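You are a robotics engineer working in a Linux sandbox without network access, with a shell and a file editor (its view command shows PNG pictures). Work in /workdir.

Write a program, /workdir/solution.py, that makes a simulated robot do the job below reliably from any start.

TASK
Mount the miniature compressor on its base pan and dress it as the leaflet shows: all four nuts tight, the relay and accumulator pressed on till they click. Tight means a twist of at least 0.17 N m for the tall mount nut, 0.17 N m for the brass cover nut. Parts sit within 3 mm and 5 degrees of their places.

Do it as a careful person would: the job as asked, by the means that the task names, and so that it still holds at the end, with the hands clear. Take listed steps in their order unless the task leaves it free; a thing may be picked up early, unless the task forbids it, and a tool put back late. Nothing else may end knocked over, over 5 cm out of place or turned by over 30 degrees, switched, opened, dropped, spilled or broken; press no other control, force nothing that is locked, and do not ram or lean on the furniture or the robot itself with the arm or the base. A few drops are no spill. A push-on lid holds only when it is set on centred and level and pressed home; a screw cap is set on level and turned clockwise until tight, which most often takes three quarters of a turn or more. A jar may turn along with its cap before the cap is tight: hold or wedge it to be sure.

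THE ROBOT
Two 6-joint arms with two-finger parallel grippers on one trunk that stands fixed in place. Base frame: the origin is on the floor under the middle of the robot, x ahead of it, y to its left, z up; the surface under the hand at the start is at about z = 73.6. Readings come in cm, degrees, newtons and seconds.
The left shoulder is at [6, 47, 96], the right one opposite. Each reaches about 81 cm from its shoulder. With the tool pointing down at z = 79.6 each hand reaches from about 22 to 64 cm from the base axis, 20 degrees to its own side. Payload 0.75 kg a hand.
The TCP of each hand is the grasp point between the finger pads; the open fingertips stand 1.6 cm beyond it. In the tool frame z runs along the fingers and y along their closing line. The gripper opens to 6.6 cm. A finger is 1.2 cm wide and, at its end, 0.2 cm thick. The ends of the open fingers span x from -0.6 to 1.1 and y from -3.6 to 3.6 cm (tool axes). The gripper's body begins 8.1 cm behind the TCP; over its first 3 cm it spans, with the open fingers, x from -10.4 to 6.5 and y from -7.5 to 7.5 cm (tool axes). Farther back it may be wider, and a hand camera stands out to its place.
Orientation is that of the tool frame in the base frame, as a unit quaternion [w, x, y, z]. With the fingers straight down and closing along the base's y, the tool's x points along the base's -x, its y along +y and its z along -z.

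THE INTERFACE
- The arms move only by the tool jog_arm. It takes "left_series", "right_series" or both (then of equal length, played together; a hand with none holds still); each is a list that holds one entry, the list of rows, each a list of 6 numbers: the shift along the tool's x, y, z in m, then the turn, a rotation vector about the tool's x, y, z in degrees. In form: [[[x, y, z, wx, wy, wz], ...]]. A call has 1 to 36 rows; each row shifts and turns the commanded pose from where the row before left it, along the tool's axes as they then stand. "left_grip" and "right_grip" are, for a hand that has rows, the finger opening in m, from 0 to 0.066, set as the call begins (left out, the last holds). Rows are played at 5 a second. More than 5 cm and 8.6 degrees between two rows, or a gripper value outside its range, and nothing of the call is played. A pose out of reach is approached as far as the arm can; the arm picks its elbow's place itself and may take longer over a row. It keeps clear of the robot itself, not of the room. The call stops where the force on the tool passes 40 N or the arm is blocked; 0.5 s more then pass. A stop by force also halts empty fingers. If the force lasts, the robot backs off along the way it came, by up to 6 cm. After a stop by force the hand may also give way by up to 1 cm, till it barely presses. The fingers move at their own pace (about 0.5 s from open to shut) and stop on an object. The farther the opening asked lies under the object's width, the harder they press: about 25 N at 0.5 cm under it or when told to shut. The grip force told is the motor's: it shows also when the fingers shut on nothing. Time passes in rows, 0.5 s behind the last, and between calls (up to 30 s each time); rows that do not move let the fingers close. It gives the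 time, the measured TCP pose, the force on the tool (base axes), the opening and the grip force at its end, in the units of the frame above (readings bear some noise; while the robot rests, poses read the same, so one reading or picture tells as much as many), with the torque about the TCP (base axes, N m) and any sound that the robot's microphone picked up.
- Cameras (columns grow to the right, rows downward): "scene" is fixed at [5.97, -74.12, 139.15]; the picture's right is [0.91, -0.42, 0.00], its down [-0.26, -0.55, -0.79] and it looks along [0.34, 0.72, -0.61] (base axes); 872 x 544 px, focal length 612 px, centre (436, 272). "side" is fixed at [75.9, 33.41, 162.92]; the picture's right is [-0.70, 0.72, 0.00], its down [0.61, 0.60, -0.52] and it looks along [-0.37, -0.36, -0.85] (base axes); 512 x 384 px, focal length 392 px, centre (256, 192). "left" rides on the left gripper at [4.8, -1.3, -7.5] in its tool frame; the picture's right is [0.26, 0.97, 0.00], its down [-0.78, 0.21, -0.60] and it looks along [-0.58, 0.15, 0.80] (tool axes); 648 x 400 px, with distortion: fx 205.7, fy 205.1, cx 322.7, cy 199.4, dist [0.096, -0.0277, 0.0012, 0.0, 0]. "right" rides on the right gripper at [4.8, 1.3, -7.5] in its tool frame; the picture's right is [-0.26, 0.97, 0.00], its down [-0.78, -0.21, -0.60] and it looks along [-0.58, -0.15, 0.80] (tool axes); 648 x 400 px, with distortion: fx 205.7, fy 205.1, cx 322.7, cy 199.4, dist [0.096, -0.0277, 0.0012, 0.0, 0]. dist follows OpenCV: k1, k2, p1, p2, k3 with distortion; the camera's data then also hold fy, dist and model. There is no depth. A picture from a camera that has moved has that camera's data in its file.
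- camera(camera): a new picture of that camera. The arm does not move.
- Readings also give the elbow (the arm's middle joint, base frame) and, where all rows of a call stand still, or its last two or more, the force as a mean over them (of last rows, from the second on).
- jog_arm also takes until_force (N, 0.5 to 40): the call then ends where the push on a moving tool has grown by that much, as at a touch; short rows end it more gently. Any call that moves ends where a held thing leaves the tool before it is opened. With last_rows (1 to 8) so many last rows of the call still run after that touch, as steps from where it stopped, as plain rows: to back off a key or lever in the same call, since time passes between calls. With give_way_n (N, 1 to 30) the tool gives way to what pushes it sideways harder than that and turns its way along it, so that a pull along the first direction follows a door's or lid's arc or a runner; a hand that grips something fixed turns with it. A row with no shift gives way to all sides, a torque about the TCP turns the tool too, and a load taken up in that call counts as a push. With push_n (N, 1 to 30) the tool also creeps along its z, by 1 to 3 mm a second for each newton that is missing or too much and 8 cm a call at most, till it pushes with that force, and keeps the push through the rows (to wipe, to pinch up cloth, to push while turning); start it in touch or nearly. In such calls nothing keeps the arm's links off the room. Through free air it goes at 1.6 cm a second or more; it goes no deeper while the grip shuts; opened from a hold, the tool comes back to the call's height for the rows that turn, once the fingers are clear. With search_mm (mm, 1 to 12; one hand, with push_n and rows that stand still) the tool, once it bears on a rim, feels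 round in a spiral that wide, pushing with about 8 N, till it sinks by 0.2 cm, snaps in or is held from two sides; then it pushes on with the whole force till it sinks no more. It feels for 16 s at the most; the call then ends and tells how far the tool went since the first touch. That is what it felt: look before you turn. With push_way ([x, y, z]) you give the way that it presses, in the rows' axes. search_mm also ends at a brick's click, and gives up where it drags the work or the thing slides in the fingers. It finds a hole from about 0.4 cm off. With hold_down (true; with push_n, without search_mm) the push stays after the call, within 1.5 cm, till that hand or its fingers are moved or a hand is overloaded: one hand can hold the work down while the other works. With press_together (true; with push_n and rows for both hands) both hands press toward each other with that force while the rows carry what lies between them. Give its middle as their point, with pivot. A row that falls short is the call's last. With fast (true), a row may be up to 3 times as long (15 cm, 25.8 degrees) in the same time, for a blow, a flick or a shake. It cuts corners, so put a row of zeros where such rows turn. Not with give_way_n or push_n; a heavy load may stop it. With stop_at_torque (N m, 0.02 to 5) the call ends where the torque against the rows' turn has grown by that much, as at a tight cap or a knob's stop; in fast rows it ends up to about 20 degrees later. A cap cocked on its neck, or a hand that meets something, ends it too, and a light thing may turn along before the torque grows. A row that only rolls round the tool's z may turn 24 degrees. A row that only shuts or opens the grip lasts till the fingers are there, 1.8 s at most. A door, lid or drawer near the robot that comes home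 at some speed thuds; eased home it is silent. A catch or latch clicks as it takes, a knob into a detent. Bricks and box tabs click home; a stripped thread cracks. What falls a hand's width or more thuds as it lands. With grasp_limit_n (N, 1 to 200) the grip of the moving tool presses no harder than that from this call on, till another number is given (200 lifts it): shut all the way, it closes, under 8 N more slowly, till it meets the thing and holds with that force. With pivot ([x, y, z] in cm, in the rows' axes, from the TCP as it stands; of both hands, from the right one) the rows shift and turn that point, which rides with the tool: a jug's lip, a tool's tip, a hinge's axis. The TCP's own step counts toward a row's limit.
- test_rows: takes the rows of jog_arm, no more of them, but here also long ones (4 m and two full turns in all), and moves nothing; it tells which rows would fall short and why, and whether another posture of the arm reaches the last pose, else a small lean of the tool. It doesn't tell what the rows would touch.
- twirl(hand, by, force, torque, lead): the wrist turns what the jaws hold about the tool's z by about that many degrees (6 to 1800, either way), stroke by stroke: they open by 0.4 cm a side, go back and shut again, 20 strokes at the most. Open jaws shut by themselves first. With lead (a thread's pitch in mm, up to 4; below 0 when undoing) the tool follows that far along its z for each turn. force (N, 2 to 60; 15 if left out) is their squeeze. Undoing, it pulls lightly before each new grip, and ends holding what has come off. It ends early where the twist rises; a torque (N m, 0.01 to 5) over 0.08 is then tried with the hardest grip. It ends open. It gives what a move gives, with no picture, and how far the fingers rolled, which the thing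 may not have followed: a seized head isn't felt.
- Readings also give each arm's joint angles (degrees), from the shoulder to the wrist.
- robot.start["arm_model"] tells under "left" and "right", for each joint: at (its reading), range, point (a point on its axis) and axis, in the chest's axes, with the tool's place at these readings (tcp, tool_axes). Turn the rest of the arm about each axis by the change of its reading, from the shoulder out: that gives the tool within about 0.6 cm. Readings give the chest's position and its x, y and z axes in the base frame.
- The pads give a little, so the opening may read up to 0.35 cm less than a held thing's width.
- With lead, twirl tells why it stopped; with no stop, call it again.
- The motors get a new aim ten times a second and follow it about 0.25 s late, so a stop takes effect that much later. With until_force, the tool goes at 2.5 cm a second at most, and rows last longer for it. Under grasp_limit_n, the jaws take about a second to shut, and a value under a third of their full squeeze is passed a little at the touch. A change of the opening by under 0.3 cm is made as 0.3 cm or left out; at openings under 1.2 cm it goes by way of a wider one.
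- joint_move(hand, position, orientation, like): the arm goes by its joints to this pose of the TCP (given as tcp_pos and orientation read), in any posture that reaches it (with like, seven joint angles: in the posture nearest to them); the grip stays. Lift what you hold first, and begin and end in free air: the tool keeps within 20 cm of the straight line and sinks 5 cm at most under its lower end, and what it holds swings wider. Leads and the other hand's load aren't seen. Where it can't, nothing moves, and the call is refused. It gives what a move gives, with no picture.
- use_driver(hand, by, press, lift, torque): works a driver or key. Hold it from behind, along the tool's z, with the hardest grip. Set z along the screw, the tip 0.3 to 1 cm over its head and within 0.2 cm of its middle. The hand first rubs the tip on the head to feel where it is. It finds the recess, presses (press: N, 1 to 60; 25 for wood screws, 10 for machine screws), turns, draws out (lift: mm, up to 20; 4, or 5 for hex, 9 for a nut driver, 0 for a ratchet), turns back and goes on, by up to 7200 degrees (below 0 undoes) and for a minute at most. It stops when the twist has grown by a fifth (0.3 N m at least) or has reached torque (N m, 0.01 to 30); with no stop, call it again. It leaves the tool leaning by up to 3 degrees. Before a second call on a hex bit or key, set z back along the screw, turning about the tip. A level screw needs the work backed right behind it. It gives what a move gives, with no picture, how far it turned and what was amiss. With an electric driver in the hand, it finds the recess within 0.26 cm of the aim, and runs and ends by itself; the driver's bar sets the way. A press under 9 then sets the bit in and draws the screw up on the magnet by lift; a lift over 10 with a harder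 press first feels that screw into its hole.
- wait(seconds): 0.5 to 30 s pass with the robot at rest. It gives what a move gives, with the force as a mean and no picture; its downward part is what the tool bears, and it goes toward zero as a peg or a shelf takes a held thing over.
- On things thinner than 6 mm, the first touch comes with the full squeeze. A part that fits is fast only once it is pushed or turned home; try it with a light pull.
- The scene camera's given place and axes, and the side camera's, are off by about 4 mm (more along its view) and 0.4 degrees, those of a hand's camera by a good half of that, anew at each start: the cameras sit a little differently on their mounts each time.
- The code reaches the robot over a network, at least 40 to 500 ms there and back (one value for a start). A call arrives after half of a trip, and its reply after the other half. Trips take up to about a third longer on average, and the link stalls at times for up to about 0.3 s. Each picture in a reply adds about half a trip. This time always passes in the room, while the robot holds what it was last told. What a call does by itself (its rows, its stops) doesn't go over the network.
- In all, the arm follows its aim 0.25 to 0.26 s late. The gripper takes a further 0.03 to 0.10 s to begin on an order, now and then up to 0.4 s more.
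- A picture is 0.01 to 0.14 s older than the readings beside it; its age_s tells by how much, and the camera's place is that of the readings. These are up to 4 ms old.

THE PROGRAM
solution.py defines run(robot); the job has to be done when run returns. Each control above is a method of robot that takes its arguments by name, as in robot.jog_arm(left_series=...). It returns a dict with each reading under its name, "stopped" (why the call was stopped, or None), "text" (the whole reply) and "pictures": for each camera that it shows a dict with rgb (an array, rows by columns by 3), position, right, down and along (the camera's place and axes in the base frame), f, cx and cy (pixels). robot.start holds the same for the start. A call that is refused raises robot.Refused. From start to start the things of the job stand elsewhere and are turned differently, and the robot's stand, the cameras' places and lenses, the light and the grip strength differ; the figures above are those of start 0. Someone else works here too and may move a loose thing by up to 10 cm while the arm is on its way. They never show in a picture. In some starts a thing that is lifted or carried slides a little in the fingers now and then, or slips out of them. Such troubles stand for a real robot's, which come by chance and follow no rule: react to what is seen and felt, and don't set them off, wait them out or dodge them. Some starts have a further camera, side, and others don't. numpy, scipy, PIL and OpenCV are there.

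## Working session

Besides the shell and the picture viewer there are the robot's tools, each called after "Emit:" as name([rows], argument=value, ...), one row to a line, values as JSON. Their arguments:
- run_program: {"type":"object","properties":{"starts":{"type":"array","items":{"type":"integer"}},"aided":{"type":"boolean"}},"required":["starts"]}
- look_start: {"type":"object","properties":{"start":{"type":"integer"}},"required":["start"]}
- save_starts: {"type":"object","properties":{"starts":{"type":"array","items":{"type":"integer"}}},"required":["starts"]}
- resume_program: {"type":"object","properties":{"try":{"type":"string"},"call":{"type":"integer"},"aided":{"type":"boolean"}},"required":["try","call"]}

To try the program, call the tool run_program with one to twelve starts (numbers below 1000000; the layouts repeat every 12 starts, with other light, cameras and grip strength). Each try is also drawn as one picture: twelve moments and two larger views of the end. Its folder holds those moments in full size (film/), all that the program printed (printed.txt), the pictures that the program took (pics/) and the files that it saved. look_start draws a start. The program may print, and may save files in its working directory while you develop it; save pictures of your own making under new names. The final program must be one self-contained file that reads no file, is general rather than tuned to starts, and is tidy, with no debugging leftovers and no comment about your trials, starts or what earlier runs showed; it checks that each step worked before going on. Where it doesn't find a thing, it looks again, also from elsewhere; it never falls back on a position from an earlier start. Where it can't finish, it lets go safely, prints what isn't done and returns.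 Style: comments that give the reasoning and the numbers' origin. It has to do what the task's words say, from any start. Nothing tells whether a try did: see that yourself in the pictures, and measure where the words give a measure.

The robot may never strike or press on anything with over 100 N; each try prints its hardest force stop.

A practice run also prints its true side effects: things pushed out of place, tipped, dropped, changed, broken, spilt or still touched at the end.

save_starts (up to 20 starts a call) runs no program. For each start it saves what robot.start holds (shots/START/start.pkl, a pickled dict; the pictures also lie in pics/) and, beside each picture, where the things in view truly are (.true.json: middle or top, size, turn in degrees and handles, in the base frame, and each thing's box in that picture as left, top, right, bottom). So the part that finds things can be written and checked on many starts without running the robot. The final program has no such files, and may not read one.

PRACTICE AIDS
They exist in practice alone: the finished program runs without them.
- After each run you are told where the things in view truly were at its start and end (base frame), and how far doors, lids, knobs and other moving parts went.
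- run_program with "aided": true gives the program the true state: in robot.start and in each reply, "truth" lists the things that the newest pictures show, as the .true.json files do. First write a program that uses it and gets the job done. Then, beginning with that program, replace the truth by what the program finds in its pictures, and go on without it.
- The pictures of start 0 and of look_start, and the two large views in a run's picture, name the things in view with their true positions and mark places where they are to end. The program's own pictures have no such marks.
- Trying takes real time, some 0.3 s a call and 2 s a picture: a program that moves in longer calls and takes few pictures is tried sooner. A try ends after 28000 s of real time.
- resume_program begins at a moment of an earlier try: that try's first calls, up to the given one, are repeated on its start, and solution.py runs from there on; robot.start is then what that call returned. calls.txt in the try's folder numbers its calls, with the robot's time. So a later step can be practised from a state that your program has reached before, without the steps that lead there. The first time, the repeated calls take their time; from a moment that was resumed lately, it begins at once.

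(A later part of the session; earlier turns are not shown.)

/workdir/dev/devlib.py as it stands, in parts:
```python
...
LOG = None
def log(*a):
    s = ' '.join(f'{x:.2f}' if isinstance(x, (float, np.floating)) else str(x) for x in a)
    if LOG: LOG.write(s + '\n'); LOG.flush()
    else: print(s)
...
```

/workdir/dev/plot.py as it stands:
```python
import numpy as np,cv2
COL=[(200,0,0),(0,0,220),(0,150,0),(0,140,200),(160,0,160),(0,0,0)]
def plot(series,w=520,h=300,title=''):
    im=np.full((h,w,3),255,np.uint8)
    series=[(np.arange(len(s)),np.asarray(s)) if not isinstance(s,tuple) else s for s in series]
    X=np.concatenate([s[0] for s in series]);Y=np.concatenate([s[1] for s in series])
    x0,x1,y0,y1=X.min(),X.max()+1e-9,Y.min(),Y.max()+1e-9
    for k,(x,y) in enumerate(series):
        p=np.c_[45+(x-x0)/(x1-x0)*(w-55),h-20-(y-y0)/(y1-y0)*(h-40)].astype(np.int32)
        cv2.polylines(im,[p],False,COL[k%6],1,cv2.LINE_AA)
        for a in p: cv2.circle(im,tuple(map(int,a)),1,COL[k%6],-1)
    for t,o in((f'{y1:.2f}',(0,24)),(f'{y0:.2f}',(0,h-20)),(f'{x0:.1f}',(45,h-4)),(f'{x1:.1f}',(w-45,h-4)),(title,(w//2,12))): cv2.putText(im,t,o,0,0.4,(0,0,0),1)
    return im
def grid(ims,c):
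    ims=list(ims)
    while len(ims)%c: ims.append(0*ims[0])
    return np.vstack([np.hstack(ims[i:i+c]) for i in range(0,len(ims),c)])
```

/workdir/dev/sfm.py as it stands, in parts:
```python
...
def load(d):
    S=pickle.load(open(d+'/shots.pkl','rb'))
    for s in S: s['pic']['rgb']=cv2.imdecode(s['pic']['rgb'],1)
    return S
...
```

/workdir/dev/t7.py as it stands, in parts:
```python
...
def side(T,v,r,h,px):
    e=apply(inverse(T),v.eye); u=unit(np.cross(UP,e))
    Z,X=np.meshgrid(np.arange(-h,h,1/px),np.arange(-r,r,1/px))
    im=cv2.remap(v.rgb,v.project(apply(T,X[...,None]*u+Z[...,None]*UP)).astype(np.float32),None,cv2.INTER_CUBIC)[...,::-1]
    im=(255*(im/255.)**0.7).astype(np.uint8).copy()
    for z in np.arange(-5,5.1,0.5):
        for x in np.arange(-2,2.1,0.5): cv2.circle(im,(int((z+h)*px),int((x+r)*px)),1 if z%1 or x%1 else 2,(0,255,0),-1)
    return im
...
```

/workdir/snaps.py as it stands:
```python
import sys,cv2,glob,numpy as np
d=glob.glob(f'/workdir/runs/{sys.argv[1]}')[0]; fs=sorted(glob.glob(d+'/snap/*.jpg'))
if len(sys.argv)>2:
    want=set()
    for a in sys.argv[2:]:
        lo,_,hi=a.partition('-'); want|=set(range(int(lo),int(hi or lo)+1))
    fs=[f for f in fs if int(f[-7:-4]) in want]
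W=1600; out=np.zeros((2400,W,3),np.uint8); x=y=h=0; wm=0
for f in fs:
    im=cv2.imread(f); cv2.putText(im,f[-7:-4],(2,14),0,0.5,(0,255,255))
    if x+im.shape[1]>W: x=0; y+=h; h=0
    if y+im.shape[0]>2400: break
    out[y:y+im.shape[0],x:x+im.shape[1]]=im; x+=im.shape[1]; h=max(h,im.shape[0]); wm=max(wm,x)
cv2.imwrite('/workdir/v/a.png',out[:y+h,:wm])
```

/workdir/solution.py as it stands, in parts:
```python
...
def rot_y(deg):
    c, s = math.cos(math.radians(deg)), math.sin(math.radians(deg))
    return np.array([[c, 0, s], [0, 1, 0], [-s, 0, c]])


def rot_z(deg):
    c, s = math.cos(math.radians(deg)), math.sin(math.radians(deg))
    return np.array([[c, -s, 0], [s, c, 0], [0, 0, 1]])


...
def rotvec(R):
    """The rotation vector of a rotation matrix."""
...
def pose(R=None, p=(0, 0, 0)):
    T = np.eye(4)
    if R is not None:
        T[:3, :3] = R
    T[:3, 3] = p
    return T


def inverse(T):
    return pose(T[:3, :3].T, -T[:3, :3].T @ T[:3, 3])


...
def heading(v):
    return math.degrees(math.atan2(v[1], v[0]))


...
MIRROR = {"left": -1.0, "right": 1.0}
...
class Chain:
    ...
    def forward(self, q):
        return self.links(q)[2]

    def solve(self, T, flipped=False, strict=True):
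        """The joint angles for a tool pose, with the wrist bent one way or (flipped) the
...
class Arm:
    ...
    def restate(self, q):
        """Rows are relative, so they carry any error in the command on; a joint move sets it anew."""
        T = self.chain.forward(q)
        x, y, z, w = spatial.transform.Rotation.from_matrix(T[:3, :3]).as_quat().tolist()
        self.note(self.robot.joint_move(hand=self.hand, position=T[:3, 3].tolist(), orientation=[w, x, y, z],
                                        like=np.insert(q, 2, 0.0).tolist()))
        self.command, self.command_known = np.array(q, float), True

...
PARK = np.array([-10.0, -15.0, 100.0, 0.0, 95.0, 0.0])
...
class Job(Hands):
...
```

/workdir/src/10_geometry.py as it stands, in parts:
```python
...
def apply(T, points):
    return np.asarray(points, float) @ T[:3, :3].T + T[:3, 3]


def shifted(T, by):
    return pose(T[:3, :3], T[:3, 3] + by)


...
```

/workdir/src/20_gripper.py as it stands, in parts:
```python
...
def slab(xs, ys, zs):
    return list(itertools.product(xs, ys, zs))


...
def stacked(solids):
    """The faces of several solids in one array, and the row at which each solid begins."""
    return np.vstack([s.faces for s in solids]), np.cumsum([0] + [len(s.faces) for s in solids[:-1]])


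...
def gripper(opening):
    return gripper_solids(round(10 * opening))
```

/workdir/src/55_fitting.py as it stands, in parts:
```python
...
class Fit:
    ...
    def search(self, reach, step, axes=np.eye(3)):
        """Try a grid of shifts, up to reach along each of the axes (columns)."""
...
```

View /workdir/v/a.png

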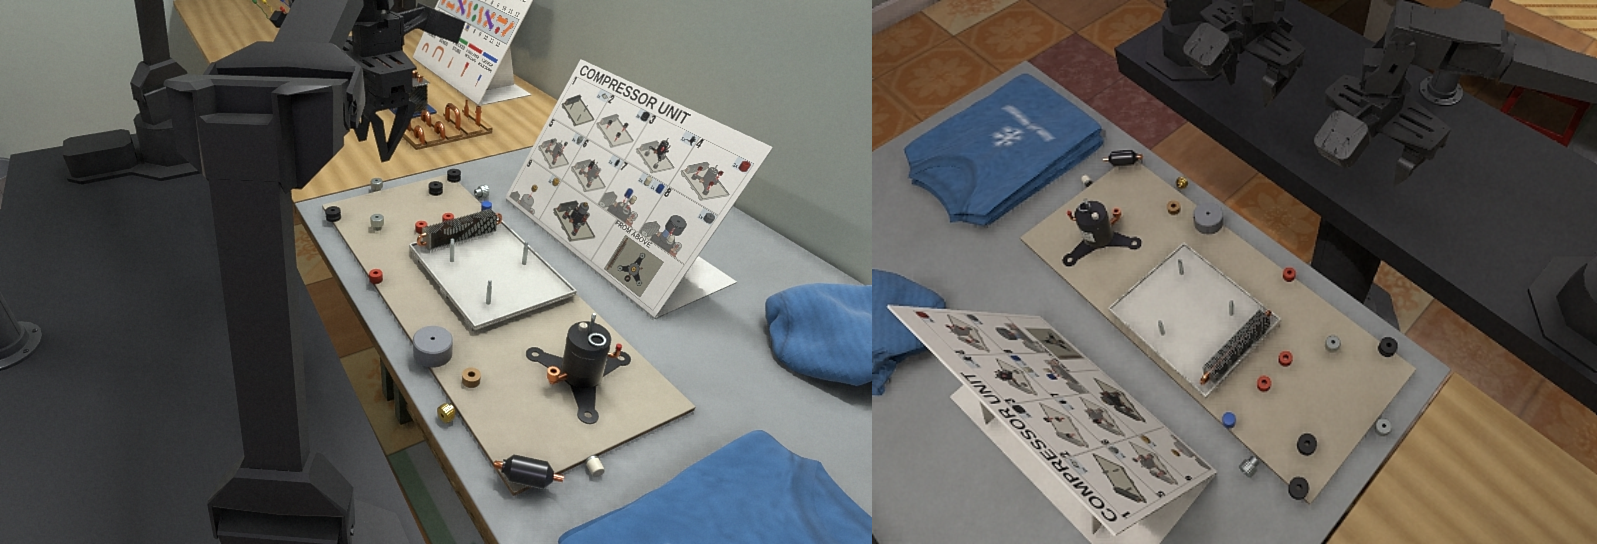

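```bash
cd /workdir && python3 - <<'E'
import json,glob,numpy as np
c=json.load(open(glob.glob('shots/0/pics/*side.json')[0]));print(c)
for px in [(170,33),(512,244),(172,55)]:
    d=np.array(c['along'])+np.array(c['right'])*(px[0]-c['cx'])/c['f']+np.array(c['down'])*(px[1]-c['cy'])/c['f']
    print([ (np.array(c['position'])+d*(z-c['position'][2])/d[2]).round(1) for z in (83.3,78,75)])
E
cat > dev/e13.py <<'E'
def run(robot):
    global LOG; LOG=open('log.txt','w')
    J=Job(robot); out=[]
    for a in J.arms: a.restate(PARK)
    rng=np.random.default_rng(0)
    def row(A,B):
        D=inverse(A)@B; return [*(D[:3,3]/100).tolist(),*rotvec(D).tolist()]
    for a in J.arms:
        n=0
        while n<110:
            y=-MIRROR[a.hand]*rng.uniform(-12,45); z=rng.uniform(74,84)
            p=np.array([40,y,z]); R=rot_z(heading(p-a.chain.shoulder)+rng.uniform(-80,80))@rot_y(180-rng.uniform(-10,60))@rot_z(rng.uniform(-150,150))
            Ts=[pose(R,p-[0.75*i,0,0]) for i in range(32)]
            if any(a.chain.solve(T) is None or a.chain.solve(T)[4]<15 or abs(a.chain.solve(T)[5])>150 for T in Ts[:28:3]): continue
            q=a.chain.solve(Ts[0]); way=[a.chain.forward(PARK+(q-PARK)*s) for s in (0,.25,.5,.75)]+Ts
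            r=robot.test_rows(**{a.hand+'_series':[[row(A,B) for A,B in zip(way,way[1:])]]}); n+=1
            out.append((a.hand,way[1:],r['text']))
            if n<3: log(r['text'][:900])
    pickle.dump(out,open('probe.pkl','wb')); log(robot.start['arm_model'])
E
cat src/*.py dev/devlib.py dev/e13.py > solution.py
```

```text
{'position': [75.9, 33.41, 162.92], 'right': [-0.6976, 0.7165, 0.0], 'down': [0.6115, 0.5954, -0.5212], 'along': [-0.3734, -0.3636, -0.8534], 'f': 392.5, 'cx': 256.0, 'cy': 192.0, 'age_s': 0.052}
[array([ 17.9, -61. ,  83.3]), array([ 14. , -67.3,  78. ]), array([ 11.8, -70.9,  75. ])]
[array([11.4, 49.2, 83.3]), array([ 7.1, 50.2, 78. ]), array([ 4.7, 50.8, 75. ])]
[array([ 24. , -52.5,  83.3]), array([ 20.6, -58.2,  78. ]), array([ 18.6, -61.5,  75. ])]
```

Emit:
run_program(starts=[0], aided=true)

```text
start 0: the program ran to its end; ended at 21 s after 222 calls; force stops 0; side effects: none; picture: runs/027_start0/film.png
truly, at the start (base frame, cm): miniature compressor middle [51.1, -28.5, 80.3], turned -88.0 degrees; black rubber mount middle [30.2, 25.6, 75.4], turned -34.0 degrees; red rubber bush middle [43.9, 14.4, 75.3], turned 11.0 degrees; black rubber mount middle [58.2, 29.5, 75.4], turned -3.0 degrees; red rubber bush middle [49.7, 14.7, 75.3], turned 34.0 degrees; black rubber mount middle [52.3, 26.2, 75.4], turned -98.0 degrees; red rubber bush middle [30.9, 3.9, 75.3], turned -71.0 degrees; overload protector middle [42.5, -41.7, 74.4], turned -10.0 degrees; round terminal cover middle [32.5, -15.8, 76.0], turned -72.0 degrees; tall mount nut middle [36.7, 18.6, 75.8], turned -179.0 degrees; tall mount nut middle [41.9, 33.1, 74.9], turned 16.0 degrees; tall mount nut middle [60.7, 22.0, 74.8], turned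 -89.0 degrees; suction accumulator middle [34.0, -39.7, 76.1], turned 59.0 degrees; blue start relay middle [58.1, 14.9, 75.5], turned -127.0 degrees; brass cover nut middle [29.5, -26.8, 74.7], turned 106.0 degrees; beige kit board middle [45.0, -4.2, 74.7], turned -88.0 degrees
truly, at the end (base frame, cm): miniature compressor middle [51.1, -28.5, 80.3], turned -88.0 degrees; black rubber mount middle [30.2, 25.6, 75.4], turned -34.0 degrees; red rubber bush middle [43.9, 14.4, 75.3], turned 11.0 degrees; black rubber mount middle [58.2, 29.5, 75.4], turned -3.0 degrees; red rubber bush middle [49.7, 14.7, 75.3], turned 34.0 degrees; black rubber mount middle [52.3, 26.2, 75.4], turned -98.0 degrees; red rubber bush middle [30.9, 3.9, 75.3], turned -71.0 degrees; overload protector middle [42.5, -41.7, 74.4], turned -10.0 degrees; round terminal cover middle [32.5, -15.8, 76.0], turned -72.0 degrees; tall mount nut middle [36.7, 18.6, 75.8], turned -179.0 degrees; tall mount nut middle [41.9, 33.1, 74.9], turned 16.0 degrees; tall mount nut middle [60.7, 22.0, 74.8], turned -89.0 degrees; suction accumulator middle [34.0, -39.7, 76.1], turned 59.0 degrees; blue start relay middle [58.1, 14.9, 75.5], turned -127.0 degrees; brass cover nut middle [29.5, -26.8, 74.7], turned 106.0 degrees; folded work shirt middle [49.6, -61.5, 76.5], turned -87.0 degrees
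```

```bash
cd /workdir && cut -c1-1500 runs/027_start0/log.txt | head -8; cat dev/env.py
```

```text
left hand would fall short: row 30, 31, 32, 33, 34, 35 (row 30: the arm would meet the robot's body; short by 0.7 cm and 0.0 degrees; no clear posture reaches the last pose from here)
left hand would fall short: row 19, 20, 21, 22, 23, 24, 25, 26, 27, 28, 29, 30, 31, 32, 33, 34, 35 (row 19: the arm would meet the robot's body; short by 0.5 cm and 0.0 degrees; no clear posture reaches the last pose from here)
right hand would fall short: row 29, 30, 31, 32, 33, 34, 35 (row 29: the arm would meet the robot's body; short by 1.1 cm and 0.0 degrees; no clear posture reaches the last pose from here)
right hand would fall short: row 17, 18, 19, 20, 21, 22, 23, 24, 25, 26, 27, 28, 29, 30, 31, 32, 33, 34, 35 (row 17: the arm would meet the robot's body; short by 0.4 cm and 0.0 degrees; no clear posture reaches the last pose from here)
{'left': {'at': [60.02, 11.92, 0.01, 70.71, 0.11, 98.39, 59.81], 'range': [[-175.0, 175.0], [-104.0, 70.0], [0.0, 0.0], [2.0, 178.0], [-175.0, 175.0], [-105.0, 126.0], [-175.0, 175.0]], 'point': [[6.0, 47.0, -4.8], [6.0, 47.0, 0.0], [6.0, 47.0, 0.0], [12.01, 36.58, 28.12], [21.92, 19.4, 30.69], [26.87, 10.81, 31.97], [26.76, 10.97, 21.5]], 'axis': [[0.0, 0.0, -1.0], [0.8662, 0.4997, 0.0], [0.0, 0.0, 0.0], [0.8662, 0.4997, 0.0], [-0.4955, 0.8591, -0.1282], [0.8663, 0.4994, -0.0019], [0.0106, -0.0146, 0.9998]], 'slides': [False, False, False, False, False, False, False], 'tcp': [26.67, 11.1, 12.0], 'tool_axes': [[-0.9999, 0.0031, 0.0098], [0.0032, 0.9999, 0.0146], [-0.0098, 0.0146, -0.9998]]}, 'right': {'at': [60.28, 13.51, 0.0, 69.14, -0.02, 98.21, 59.99], 'range': [[-175.0, 175.0], [-104.0, 70.0], [0.0, 0.0], [2.0, 178.0], [-175.0, 175.0], [-105.0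, 126.0], [-175.0, 175.0]], 'point': [[6.0, -47.0, -4.81], [6.0, -47.0, 0.0], [6.0, -47.0, 0.0], [12.34, -35.89, 27.78], [22.18, -18.66, 30.34], [27.09, -10.05, 31.62], [27.02, -10.18, 21.15]], 'axis': [[0.0, 0.0, 1.0], [-0.8685, 0.4957, 0.0], [0.0, 0.0, 0.0], [-0.8685, 0.4957, 0.0], [0.4916, 0.8613, 0.128], [-0.8685, 0.4958, -0.0003], [-0.0071, -0.0132, -0.9999]], 'slides': [False, False, False, False, False, False, False], 'tcp': [26.96, -10.31, 11.65], 'tool_axes': [[-1.0, -0.0042, 0.0064], [-0.0043, 0.9999, -0.0131], [-0.0063, -0.0132, -0.9999]]}}
import glob as _g, json
for _f in sorted(_g.glob('/workdir/src/*.py'))+['/workdir/dev/devlib.py']: exec(compile(open(_f).read(),_f,'exec'))
from plot import plot, grid
import glob
def show(ims,c=None,name='a'):
    cv2.imwrite(f'/workdir/v/{name}.png', grid(ims,c) if c else ims)
def view_from(J,path,opening):
    j=json.load(open('/workdir/runs/'+path+'.json')); j['rgb']=cv2.imread('/workdir/runs/'+path+'.png')[...,::-1]
    a=J.arms['right' in path]; a.opening=opening
    u,_,vt=np.linalg.svd(np.column_stack([j["right"],j["down"],j["along"]]))
    return View(a,j,pose(u@vt,j['position']))
```

```bash
cd /workdir/dev && cat > t11.py <<'E'
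from env import *
P=pickle.load(open('../runs/027_start0/probe.pkl','rb'))
cases=[]
import collections; print(collections.Counter(re.sub('[-0-9.,]+ ?','',t)[-150:] for h,w,t in P).most_common(6))
for h,way,t in P:
    m=re.search(r"\(row (\d+): the arm would meet the robot's body; short by ([\d.]+)",t)
    if m and int(m[1])>4:
        T=way[int(m[1])-1]; cases.append((h,shifted(T,[0.4,0,0])))
print(len(cases))
def gaps(T,xf,zt,zb):
    pts=np.array(slab([xf],np.arange(-60,60,1.),np.linspace(zb,zt,4))+slab([xf-3,xf-6],np.arange(-60,60,1.),[zt,zb]))
    own=apply(inverse(T),pts); faces,firsts=stacked(gripper(6.6))
    return np.maximum.reduceat(faces[:,:3]@own.T+faces[:,3:],firsts).min(1)
from scipy.optimize import least_squares
r=least_squares(lambda p:[gaps(T,*p[:3]).min()-p[3] for h,T in cases],[16,82,77,1.],loss='soft_l1',f_scale=.3,diff_step=.005)
print(r.x)
G=np.array([gaps(T,*r.x[:3]) for h,T in cases]); w=G.argmin(1)
for k in range(6):
    if (w==k).any(): print(k,(w==k).sum(),np.percentile(G[w==k,k],[0,10,50,90,100]))
for (h,T),g in zip(cases,G):
    if g.min()>r.x[3]+1.5: print(h,T[:3,3],T[:3,2],T[:3,0],g)
E
python3 t11.py | cut -c1-400 | head -40
```

```text
[("left hand would fall short: row (row : the arm would meet the robot's body; short by cm and degrees; no clear posture reaches the last pose from here)", 110), ("ight hand would fall short: row (row : the arm would meet the robot's body; short by cm and degrees; no clear posture reaches the last pose from here)", 110)]
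220
[17.81 84.03 72.96 -0.57]
0 65 [-1.17 -0.83 -0.48 -0.16  0.37]
1 49 [-0.96 -0.75 -0.46 -0.12 -0.03]
2 51 [-1.52 -1.02 -0.62 -0.24  0.04]
3 21 [-1.05 -0.94 -0.51  0.    0.25]
4 22 [-1.52 -1.38 -0.92 -0.41  1.15]
5 12 [-1.86 -1.74 -1.21 -0.89 -0.54]
right [ 30.65 -42.13  79.31] [ 0.45 -0.52 -0.73] [ 0.7   0.71 -0.08] [2.64 8.27 1.37 6.13 1.15 4.19]
```

```bash
cd /workdir && ./lg 026_start1 46 1000 | grep  'INSPECT\|LEG\|TROUBLE\|DRAW\|PAN\|WORK\|MOUNTED\|found\|set down' | cut -c1-170 | head -90
```

```text
found compressor [ 3.94 -24.46 0.05] 0.79 146.65 0.53 6 tried 3 0.14
found red bush [13.3 23.96 0.89] 3.66 47.59 0.57 6 tried 0 0.00
found red bush [-11.37 30.97 0.84] 1.13 60.68 0.66 6 tried 0 0.00
found red bush [-1.99 35.56 0.84] 1.99 62.16 0.72 6 tried 0 0.00
found relay [-16.26 21.17 0.16] 89.53 34.30 0.53 6 tried 0 0.00
found brass nut [-17.33 -11.04 -0.11] 1.18 39.19 0.56 6 tried 0 0.00
found accumulator [-12.8 -3.16 1.75] 88.48 60.51 0.54 6 tried 4 0.76
found rubber mount [ 5.11 26.26 0.98] 0.83 88.98 0.69 6 tried 0 0.00
found rubber mount [10.72 18.25 0.98] 1.14 68.92 0.64 6 tried 0 0.00
found rubber mount [ 4.11 17.56 0.98] 1.07 82.87 0.71 6 tried 0 0.00
found tall nut [ 3.67 37.19 0.4 ] 3.43 33.83 0.50 6 tried 2 0.48
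found tall nut [-2.98 23.28 1.24] 3.79 52.12 0.57 6 tried 5 0.48
found tall nut [13.68 32.46 1.33] 4.38 26.91 0.48 6 tried 44 0.45
found cover [-12.69 -32.42 1.69] 1.07 58.13 0.48 6 tried 42 0.26
found protector [-17.73 -20.48 0.25] 174.55 30.89 0.63 6 tried 1 0.20
WORKPLACE [-8. 16. 0.] ['red bush', 'relay', 'accumulator', 'rubber mount', 'rubber mount', 'rubber mount', 'tall nut']
INSPECT red bush [39.95 26.46 75.42] [ 0.01 -0.02 -0.01] 0.71 0.76 104.63 snap1 TRUE [39.7, 26.7, 75.7] y148 t0
LEG red bush [39.95 26.46 75.42] left [ 0. 0. -1.] stop [45.84 40.35 74.46] [ 0.01 -0. 1. ] cpu 23.51
 set down -0.06
INSPECT relay [37. 15.94 74.73] [ 0.06 -0. -0.01] 91.59 0.54 56.41 snap4 TRUE [36.8, 16.2, 75.0] y117 t91
LEG relay [37. 15.94 74.73] left [-0.77 0. -0.64] stop [38.94 28.36 75.65] [ 0.01 -0. 1. ] cpu 24.30
 set down -0.01
INSPECT accumulator [44.89 -7.02 76.08] [ 0.04 0.3 -0.08] 90.32 0.46 74.96 snap7 TRUE [44.8, -6.7, 76.5] y86 t91
LEG accumulator [44.89 -7.02 76.08] right [1. 0. 0.] stop [ 54.19 -28.3 75.82] [-0.56 -0.83 0. ] cpu 25.60
 set down 0.08
INSPECT rubber mount [57.03 24.89 75.35] [ 0.03 -0.02 -0.01] 0.68 0.79 117.33 snap10 TRUE [56.8, 25.2, 75.8] y-173 t0
LEG rubber mount [57.03 24.89 75.35] left [-0.17 0. -0.98] stop [54.41 43.49 74.47] [ 0.01 -0. 1. ] cpu 26.30
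 set down 0.04
INSPECT rubber mount [64.01 18.05 75.27] [ 0.02 -0.03 0.02] 0.45 0.82 130.85 snap13 TRUE [63.8, 18.4, 75.8] y-166 t0
LEG rubber mount [64.01 18.05 75.27] left [-0.34 0. -0.94] stop [59.21 26.07 75.25] [ 0.01 -0. 1. ] cpu 26.97
 set down 0.02
INSPECT rubber mount [57.67 16.15 75.3 ] [ 0.04 -0.01 -0.01] 0.44 0.79 116.29 snap16 TRUE [57.5, 16.5, 75.8] y96 t0
LEG rubber mount [57.67 16.15 75.3 ] left [-0.17 0. -0.98] stop [58.1 31.97 75.29] [ 0.01 -0. 1. ] cpu 27.67
 set down -0.02
INSPECT tall nut [49.6 20.49 75.78] [-0.01 0.02 0.09] 3.92 0.52 58.51 snap19 TRUE [49.4, 20.8, 76.2] y90 t0
LEG tall nut [49.6 20.49 75.78] left [ 0. 0. -1.] stop [44.84 29.47 75.83] [ 0.01 -0. 1. ] cpu 28.60
 set down -0.02
DRAW 4.90 right [-4.6 4.74 3. ] [ 0.35 0.53 -0.77] [-14.36 12. 0.24]
PAN [3.55 1.68 0. ] [-0.12 0.12 0.01] -17.08
DRAW 4.95 right [-4.6 4.74 3. ] [ 0.35 0.53 -0.77] [-14. 11.93 0.2 ]
PAN [3.56 1.69 0.03] [-0.23 0.18 -0.14] -17.10
DRAW 4.95 right [-4.6 4.74 3. ] [ 0.35 0.53 -0.77] [-14.02 11.9 0.18]
PAN [3.52 1.69 0.03] [-0.25 0.24 -0.05] -17.07
DRAW 4.97 right [-4.6 4.74 3. ] [ 0.35 0.53 -0.77] [-13.98 11.91 0.18]
PAN [3.31 1.76 0.02] [-0.25 0.26 -0.1 ] -16.88
TROUBLE the pan could not be drawn into reach
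WORKPLACE [-8. 16. 0.] []
DRAW 5.00 right [-4.6 4.74 3. ] [ 0.35 0.53 -0.77] [-13.77 11.87 0.19]
PAN [3.25 1.84 0.02] [-0.26 0.24 -0.11] -16.78
DRAW 4.99 right [-4.6 4.74 3. ] [ 0.35 0.53 -0.77] [-13.69 11.81 0.18]
PAN [2.92 2.04 0.02] [-0.27 0.26 -0.15] -16.42
DRAW 5.02 right [-4.6 4.74 3. ] [ 0.35 0.53 -0.77] [-13.33 11.67 0.18]
PAN [2.71 2.21 0.02] [-0.23 0.25 -0.51] -16.18
DRAW 5.03 right [-4.6 4.74 3. ] [ 0.36 0.53 -0.77] [-13.12 11.51 0.18]
PAN [1.96 3.12 0.02] [-0.21 0.16 -0.64] -15.01
TROUBLE the pan could not be drawn into reach
WORKPLACE [-8. 16. 0.] []
DRAW 4.76 left [-4.6 4.74 3. ] [-0.04 -0.34 -0.94] [-12.22 10.74 0.17]
PAN [-10.38 14.88 0.07] [ 0.03 -0.08 -16.79] 0.87
INSPECT rubber mount [59.02 26.28 75.33] [-0.34 0.19 0.06] 0.55 0.78 123.61 snap40 TRUE [58.8, 26.6, 75.8] y-166 t0
LEG rubber mount [59.02 26.28 75.33] left [-0.17 0. -0.98] goal [49.9 8.7 76.58] [ 0.01 -0. 1. ] cpu 50.22
TROUBLE the rubber mount does not sit in the fingers as it should
 set down -0.04
INSPECT rubber mount [52.12 28.16 75.95] [-0.7 0.28 0.65] 89.31 0.64 82.03 snap47 TRUE [51.9, 28.5, 76.3] y-109 t90
LEG rubber mount [52.12 28.16 75.95] left [1. 0. 0.] stop [52.77 27.91 75.94] [-0.18 0.98 0.01] cpu 52.53
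 set down -0.02
INSPECT rubber mount [52.9 27.86 75.94] [0.17 0.01 0.02] 89.84 0.68 96.34 snap50 TRUE [52.7, 28.2, 76.3] y-171 t90
LEG rubber mount [52.9 27.86 75.94] left [-0.77 0. -0.64] stop [59.75 47.54 74.42] [ 0.01 -0. 1. ] cpu 53.41
TROUBLE the rubber mount is not in the fingers
INSPECT rubber mount [57.66 30.94 75.89] [-0.58 -1.01 0.63] 90.51 0.23 -4.49 snap52 TRUE [57.1, 30.9, 75.8] y10 t0
```

```bash
cd /workdir && awk '/snap40/{f=1} f{print; if(++n>75) exit}' <(./lg 026_start1) | sed 's/| stops so far.*//' | cut -c1-160 | tail -56; awk '/^DRAW 4.90/{f=1} f{print; if(++n>45) exit}' <(./lg 026_start1) | sed 's/| stops so far.*//' | cut -c1-160 | grep -A30 'take miss' | head -14;  python3 snaps.py 026_start1 42-46 51
```

```text
# 893 j l 6 1849.40 [58.02, 26.73, 78.15] F [-1.3, 0.0, -1.3] w 4.40 0.00 
# 894 j l 5 1851.00 [58.34, 26.61, 76.49] F [-8.5, 3.4, 11.3] w 4.40 0.00 
 take miss [-0.57 0.21 -0.58]
# 895 j l 4 {'grasp_limit_n': 8, 'left_grip': 0.0} 1853.50 [58.54, 26.46, 76.51] F [-1.6, 0.6, 7.0] w 2.88 6.50 
# 896 j l 6 1855.90 [57.99, 26.7, 77.37] F [5.8, -1.4, -3.4] w 2.85 7.10 
 refit rubber mount [0.11 0. 0.06] [ 0.1 0. -0.02] 0.73 52 snap43
 hold False [58.54 26.41 76.11] 0.78 TRUE [58.3, 26.8, 76.7] y-166 t0
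# 898 j l 12 1859.00 [48.8, 9.55, 83.91] F [0.1, -0.3, -1.5] w 2.86 7.10 
 refit rubber mount [-0.01 -0. 0.02] [ 0.21 -0.03 -0.03] 0.69 57 snap44
 hold False [49.15 8.98 82.71] 1.43 TRUE [48.9, 9.4, 83.2] y177 t1
 refit pan [-0.01 0. -0. ] [-0. 0. 0.02] 0.70 52 snap45
# 900 j l 5 1861.30 [48.4, 9.34, 81.57] F [-5.1, 4.1, 4.2] w 2.78 6.40 
# 901 j l 6 1863.10 [48.24, 9.41, 81.05] F [-6.5, 4.5, 1.2] w 2.78 7.00 
# 902 j l 8 1865.40 [48.22, 9.69, 80.52] F [-7.6, 5.9, 0.0] w 2.78 6.40 
# 903 j l 9 1867.80 [48.93, 9.66, 81.55] F [5.9, -4.7, -2.2] w 2.78 6.60 
# 904 j l 6 1869.60 [48.89, 9.71, 81.36] F [-2.3, 1.9, -1.3] w 2.78 6.10 
# 905 j l 6 1871.40 [48.77, 9.65, 81.06] F [-5.3, 5.0, 0.9] w 2.78 6.80 
# 906 j l 7 1873.40 [48.62, 9.62, 80.99] F [-2.1, 1.4, -1.6] w 2.78 6.80 
# 907 j l 7 1875.40 [48.57, 9.42, 81.15] F [-1.0, 0.1, -2.3] w 2.78 6.30 
# 908 j l 7 1877.40 [48.65, 9.58, 81.13] F [0.4, -0.1, -3.2] w 2.78 6.70 
# 909 j l 7 1879.40 [48.73, 9.61, 81.28] F [0.3, -0.8, -3.8] w 2.78 6.40 
# 910 j l 7 1881.30 [48.7, 9.66, 81.32] F [0.4, -0.9, -3.5] w 2.78 7.10 
 above [-0.9 0.43 3.55] TRUE [48.5, 9.7, 80.8] y-153 t58
# 911 j l 3 1882.50 [48.86, 9.43, 79.69] F [-1.6, 1.3, 0.3] w 2.78 6.30 
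 lower 3.15 [-0.73 0.21 1.93] [-1.6 1.3 0.3]
# 912 j l 3 1883.70 [48.93, 9.37, 79.55] F [-1.6, 1.0, 4.5] w 2.79 7.50 
 lower 2.75 [-0.64 0.15 1.79] [-1.6 1. 4.5]
# 913 j l 3 1884.90 [48.82, 9.37, 78.88] F [-2.0, 2.3, 1.7] w 2.78 6.70 
 lower 2.35 [-0.76 0.17 1.12] [-2. 2.3 1.7]
# 914 j l 3 1886.10 [48.86, 9.35, 78.51] F [-1.9, 1.5, 1.0] w 2.78 6.70 
 lower 1.95 [-0.72 0.15 0.75] [-1.9 1.5 1. ]
# 915 j l 3 1887.30 [48.86, 9.32, 78.24] F [0.3, 0.5, 0.9] w 2.78 7.10 
 lower 1.55 [-0.71 0.12 0.48] [0.3 0.5 0.9]
# 916 j l 3 1888.50 [48.81, 9.32, 78.03] F [-6.0, 5.5, 5.2] w 2.78 6.60 
 lower 1.15 [-0.77 0.12 0.27] [-6. 5.5 5.2]
# 917 j l 3 1889.70 [48.93, 9.23, 77.76] F [-2.2, 3.0, 5.0] w 2.79 6.70 
 lower 0.75 [-0.64 0.03 0.01] [-2.2 3. 5. ]
# 918 j l 3 1890.80 [48.93, 9.19, 77.76] F [-6.5, 6.1, 10.8] w 2.78 6.60 
 lower 0.35 [-0.64 -0.01 0. ] [-6.5 6.1 10.8]
 lowered [-0.64 -0.01 0. ] [-6.5 6.1 10.8] TRUE [48.5, 9.5, 77.5] y-125 t90
# 919 j l 4 1892.20 [48.92, 9.21, 77.76] F [3.6, -2.3, 11.1] w 2.79 7.10 
# 920 j l 13 1895.40 [48.17, 9.49, 81.92] F [1.4, -2.1, -3.1] w 2.78 6.40 
 refit rubber mount [ 0.21 0. -0.12] [-0.08 -2.53 0. ] 0.28 52 snap46
TROUBLE the rubber mount does not sit in the fingers as it should
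# 922 j l 16 1899.40 [51.29, 28.45, 76.51] F [1.2, 0.2, 2.2] w 2.77 7.60 
# 923 j l 5 1901.00 [52.0, 28.18, 76.74] F [-2.4, 2.2, 0.6] w 2.77 7.40 
# 924 j l 3 1902.20 [52.25, 28.11, 76.48] F [-12.2, 5.7, 24.6] w 2.77 7.50 
 lower -0.18 [ 0.06 -0.04 -0.04] [-12.2 5.7 24.6]
 set down -0.04
# 925 j l 4 1903.60 [52.26, 28.11, 76.48] F [-5.9, 3.2, 16.6] w 2.77 7.50 
# 926 j l 4 {'left_grip': 0.043} 1905.20 [52.07, 27.52, 76.51] F [-3.1, -0.2, 16.1] w 4.35 0.10 
# 927 j l 9 1907.60 [51.12, 28.6, 78.95] F [2.1, -1.1, -3.8] w 4.37 0.10 
# 928 j l 15 1911.20 [50.26, 26.94, 78.77] F [-4.7, 1.7, 1.5] w 4.37 0.00 
# 929 j l 4 {'left_grip': 0.066} 1912.80 [50.25, 26.91, 78.77] F [-3.8, 1.5, 0.8] w 6.57 0.00 
# 931 j l 36 1920.70 [54.4, 28.15, 79.43] F [-5.5, 0.9, 1.3] w 6.57 0.10 
# 932 j l 5 1922.30 [54.63, 28.25, 78.83] F [0.2, 0.2, 1.5] w 6.57 0.10 
 take miss [ 0.06 -0.01 0.05]
# 252 j r 4 {'grasp_limit_n': 200, 'right_grip': 0.0} 505.40 [54.72, 4.04, 78.81] F [-0.8, -2.3, 1.5] w 0.76 24.80 
# 253 j r 5 507.00 [54.73, 4.04, 78.8] F [6.2, 3.0, 3.7] w 0.76 25.20 
 drawn [0.04 0.01 0.05] [6.2 3. 3.7] 0.76
# 254 j r 5 508.60 [54.71, 4.04, 78.81] F [12.2, 4.1, 0.8] w 0.76 25.10 
 drawn [0.03 0.02 0.08] [12.2 4.1 0.8] 0.76
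# 255 j r 5 510.10 [54.68, 4.02, 78.85] F [19.4, 6.6, -1.2] w 0.76 25.00 
 drawn [0.01 0.01 0.13] [19.4 6.6 -1.2] 0.76
# 256 j r 5 511.80 [54.3, 4.14, 78.77] F [-1.0, -1.7, 6.0] w 0.76 25.20 stopped in row 5 (right hand): the arm was blocked; the commanded pose is now the measur
# 257 j r 4 513.20 [54.3, 4.13, 78.78] F [-5.0, -3.2, -0.3] w 0.76 24.80 
# 258 j r 4 {'right_grip': 0.024} 514.80 [54.63, 3.98, 78.94] F [-1.5, -1.1, -1.0] w 2.36 0.10 
# 259 j r 12 517.80 [53.58, 1.76, 84.99] F [7.3, 6.6, -2.3] w 2.36 0.10 
# 260 joint_move r 0 518.60 [52.93, 1.73, 84.15] F [5.6, 5.2, -2.5] w 2.36 0.00 stops so far: 1
# 261 j r 24 524.00 [33.23, -51.79, 109.07] F [3.9, -1.5, 1.8] w 2.36 0.00 
```

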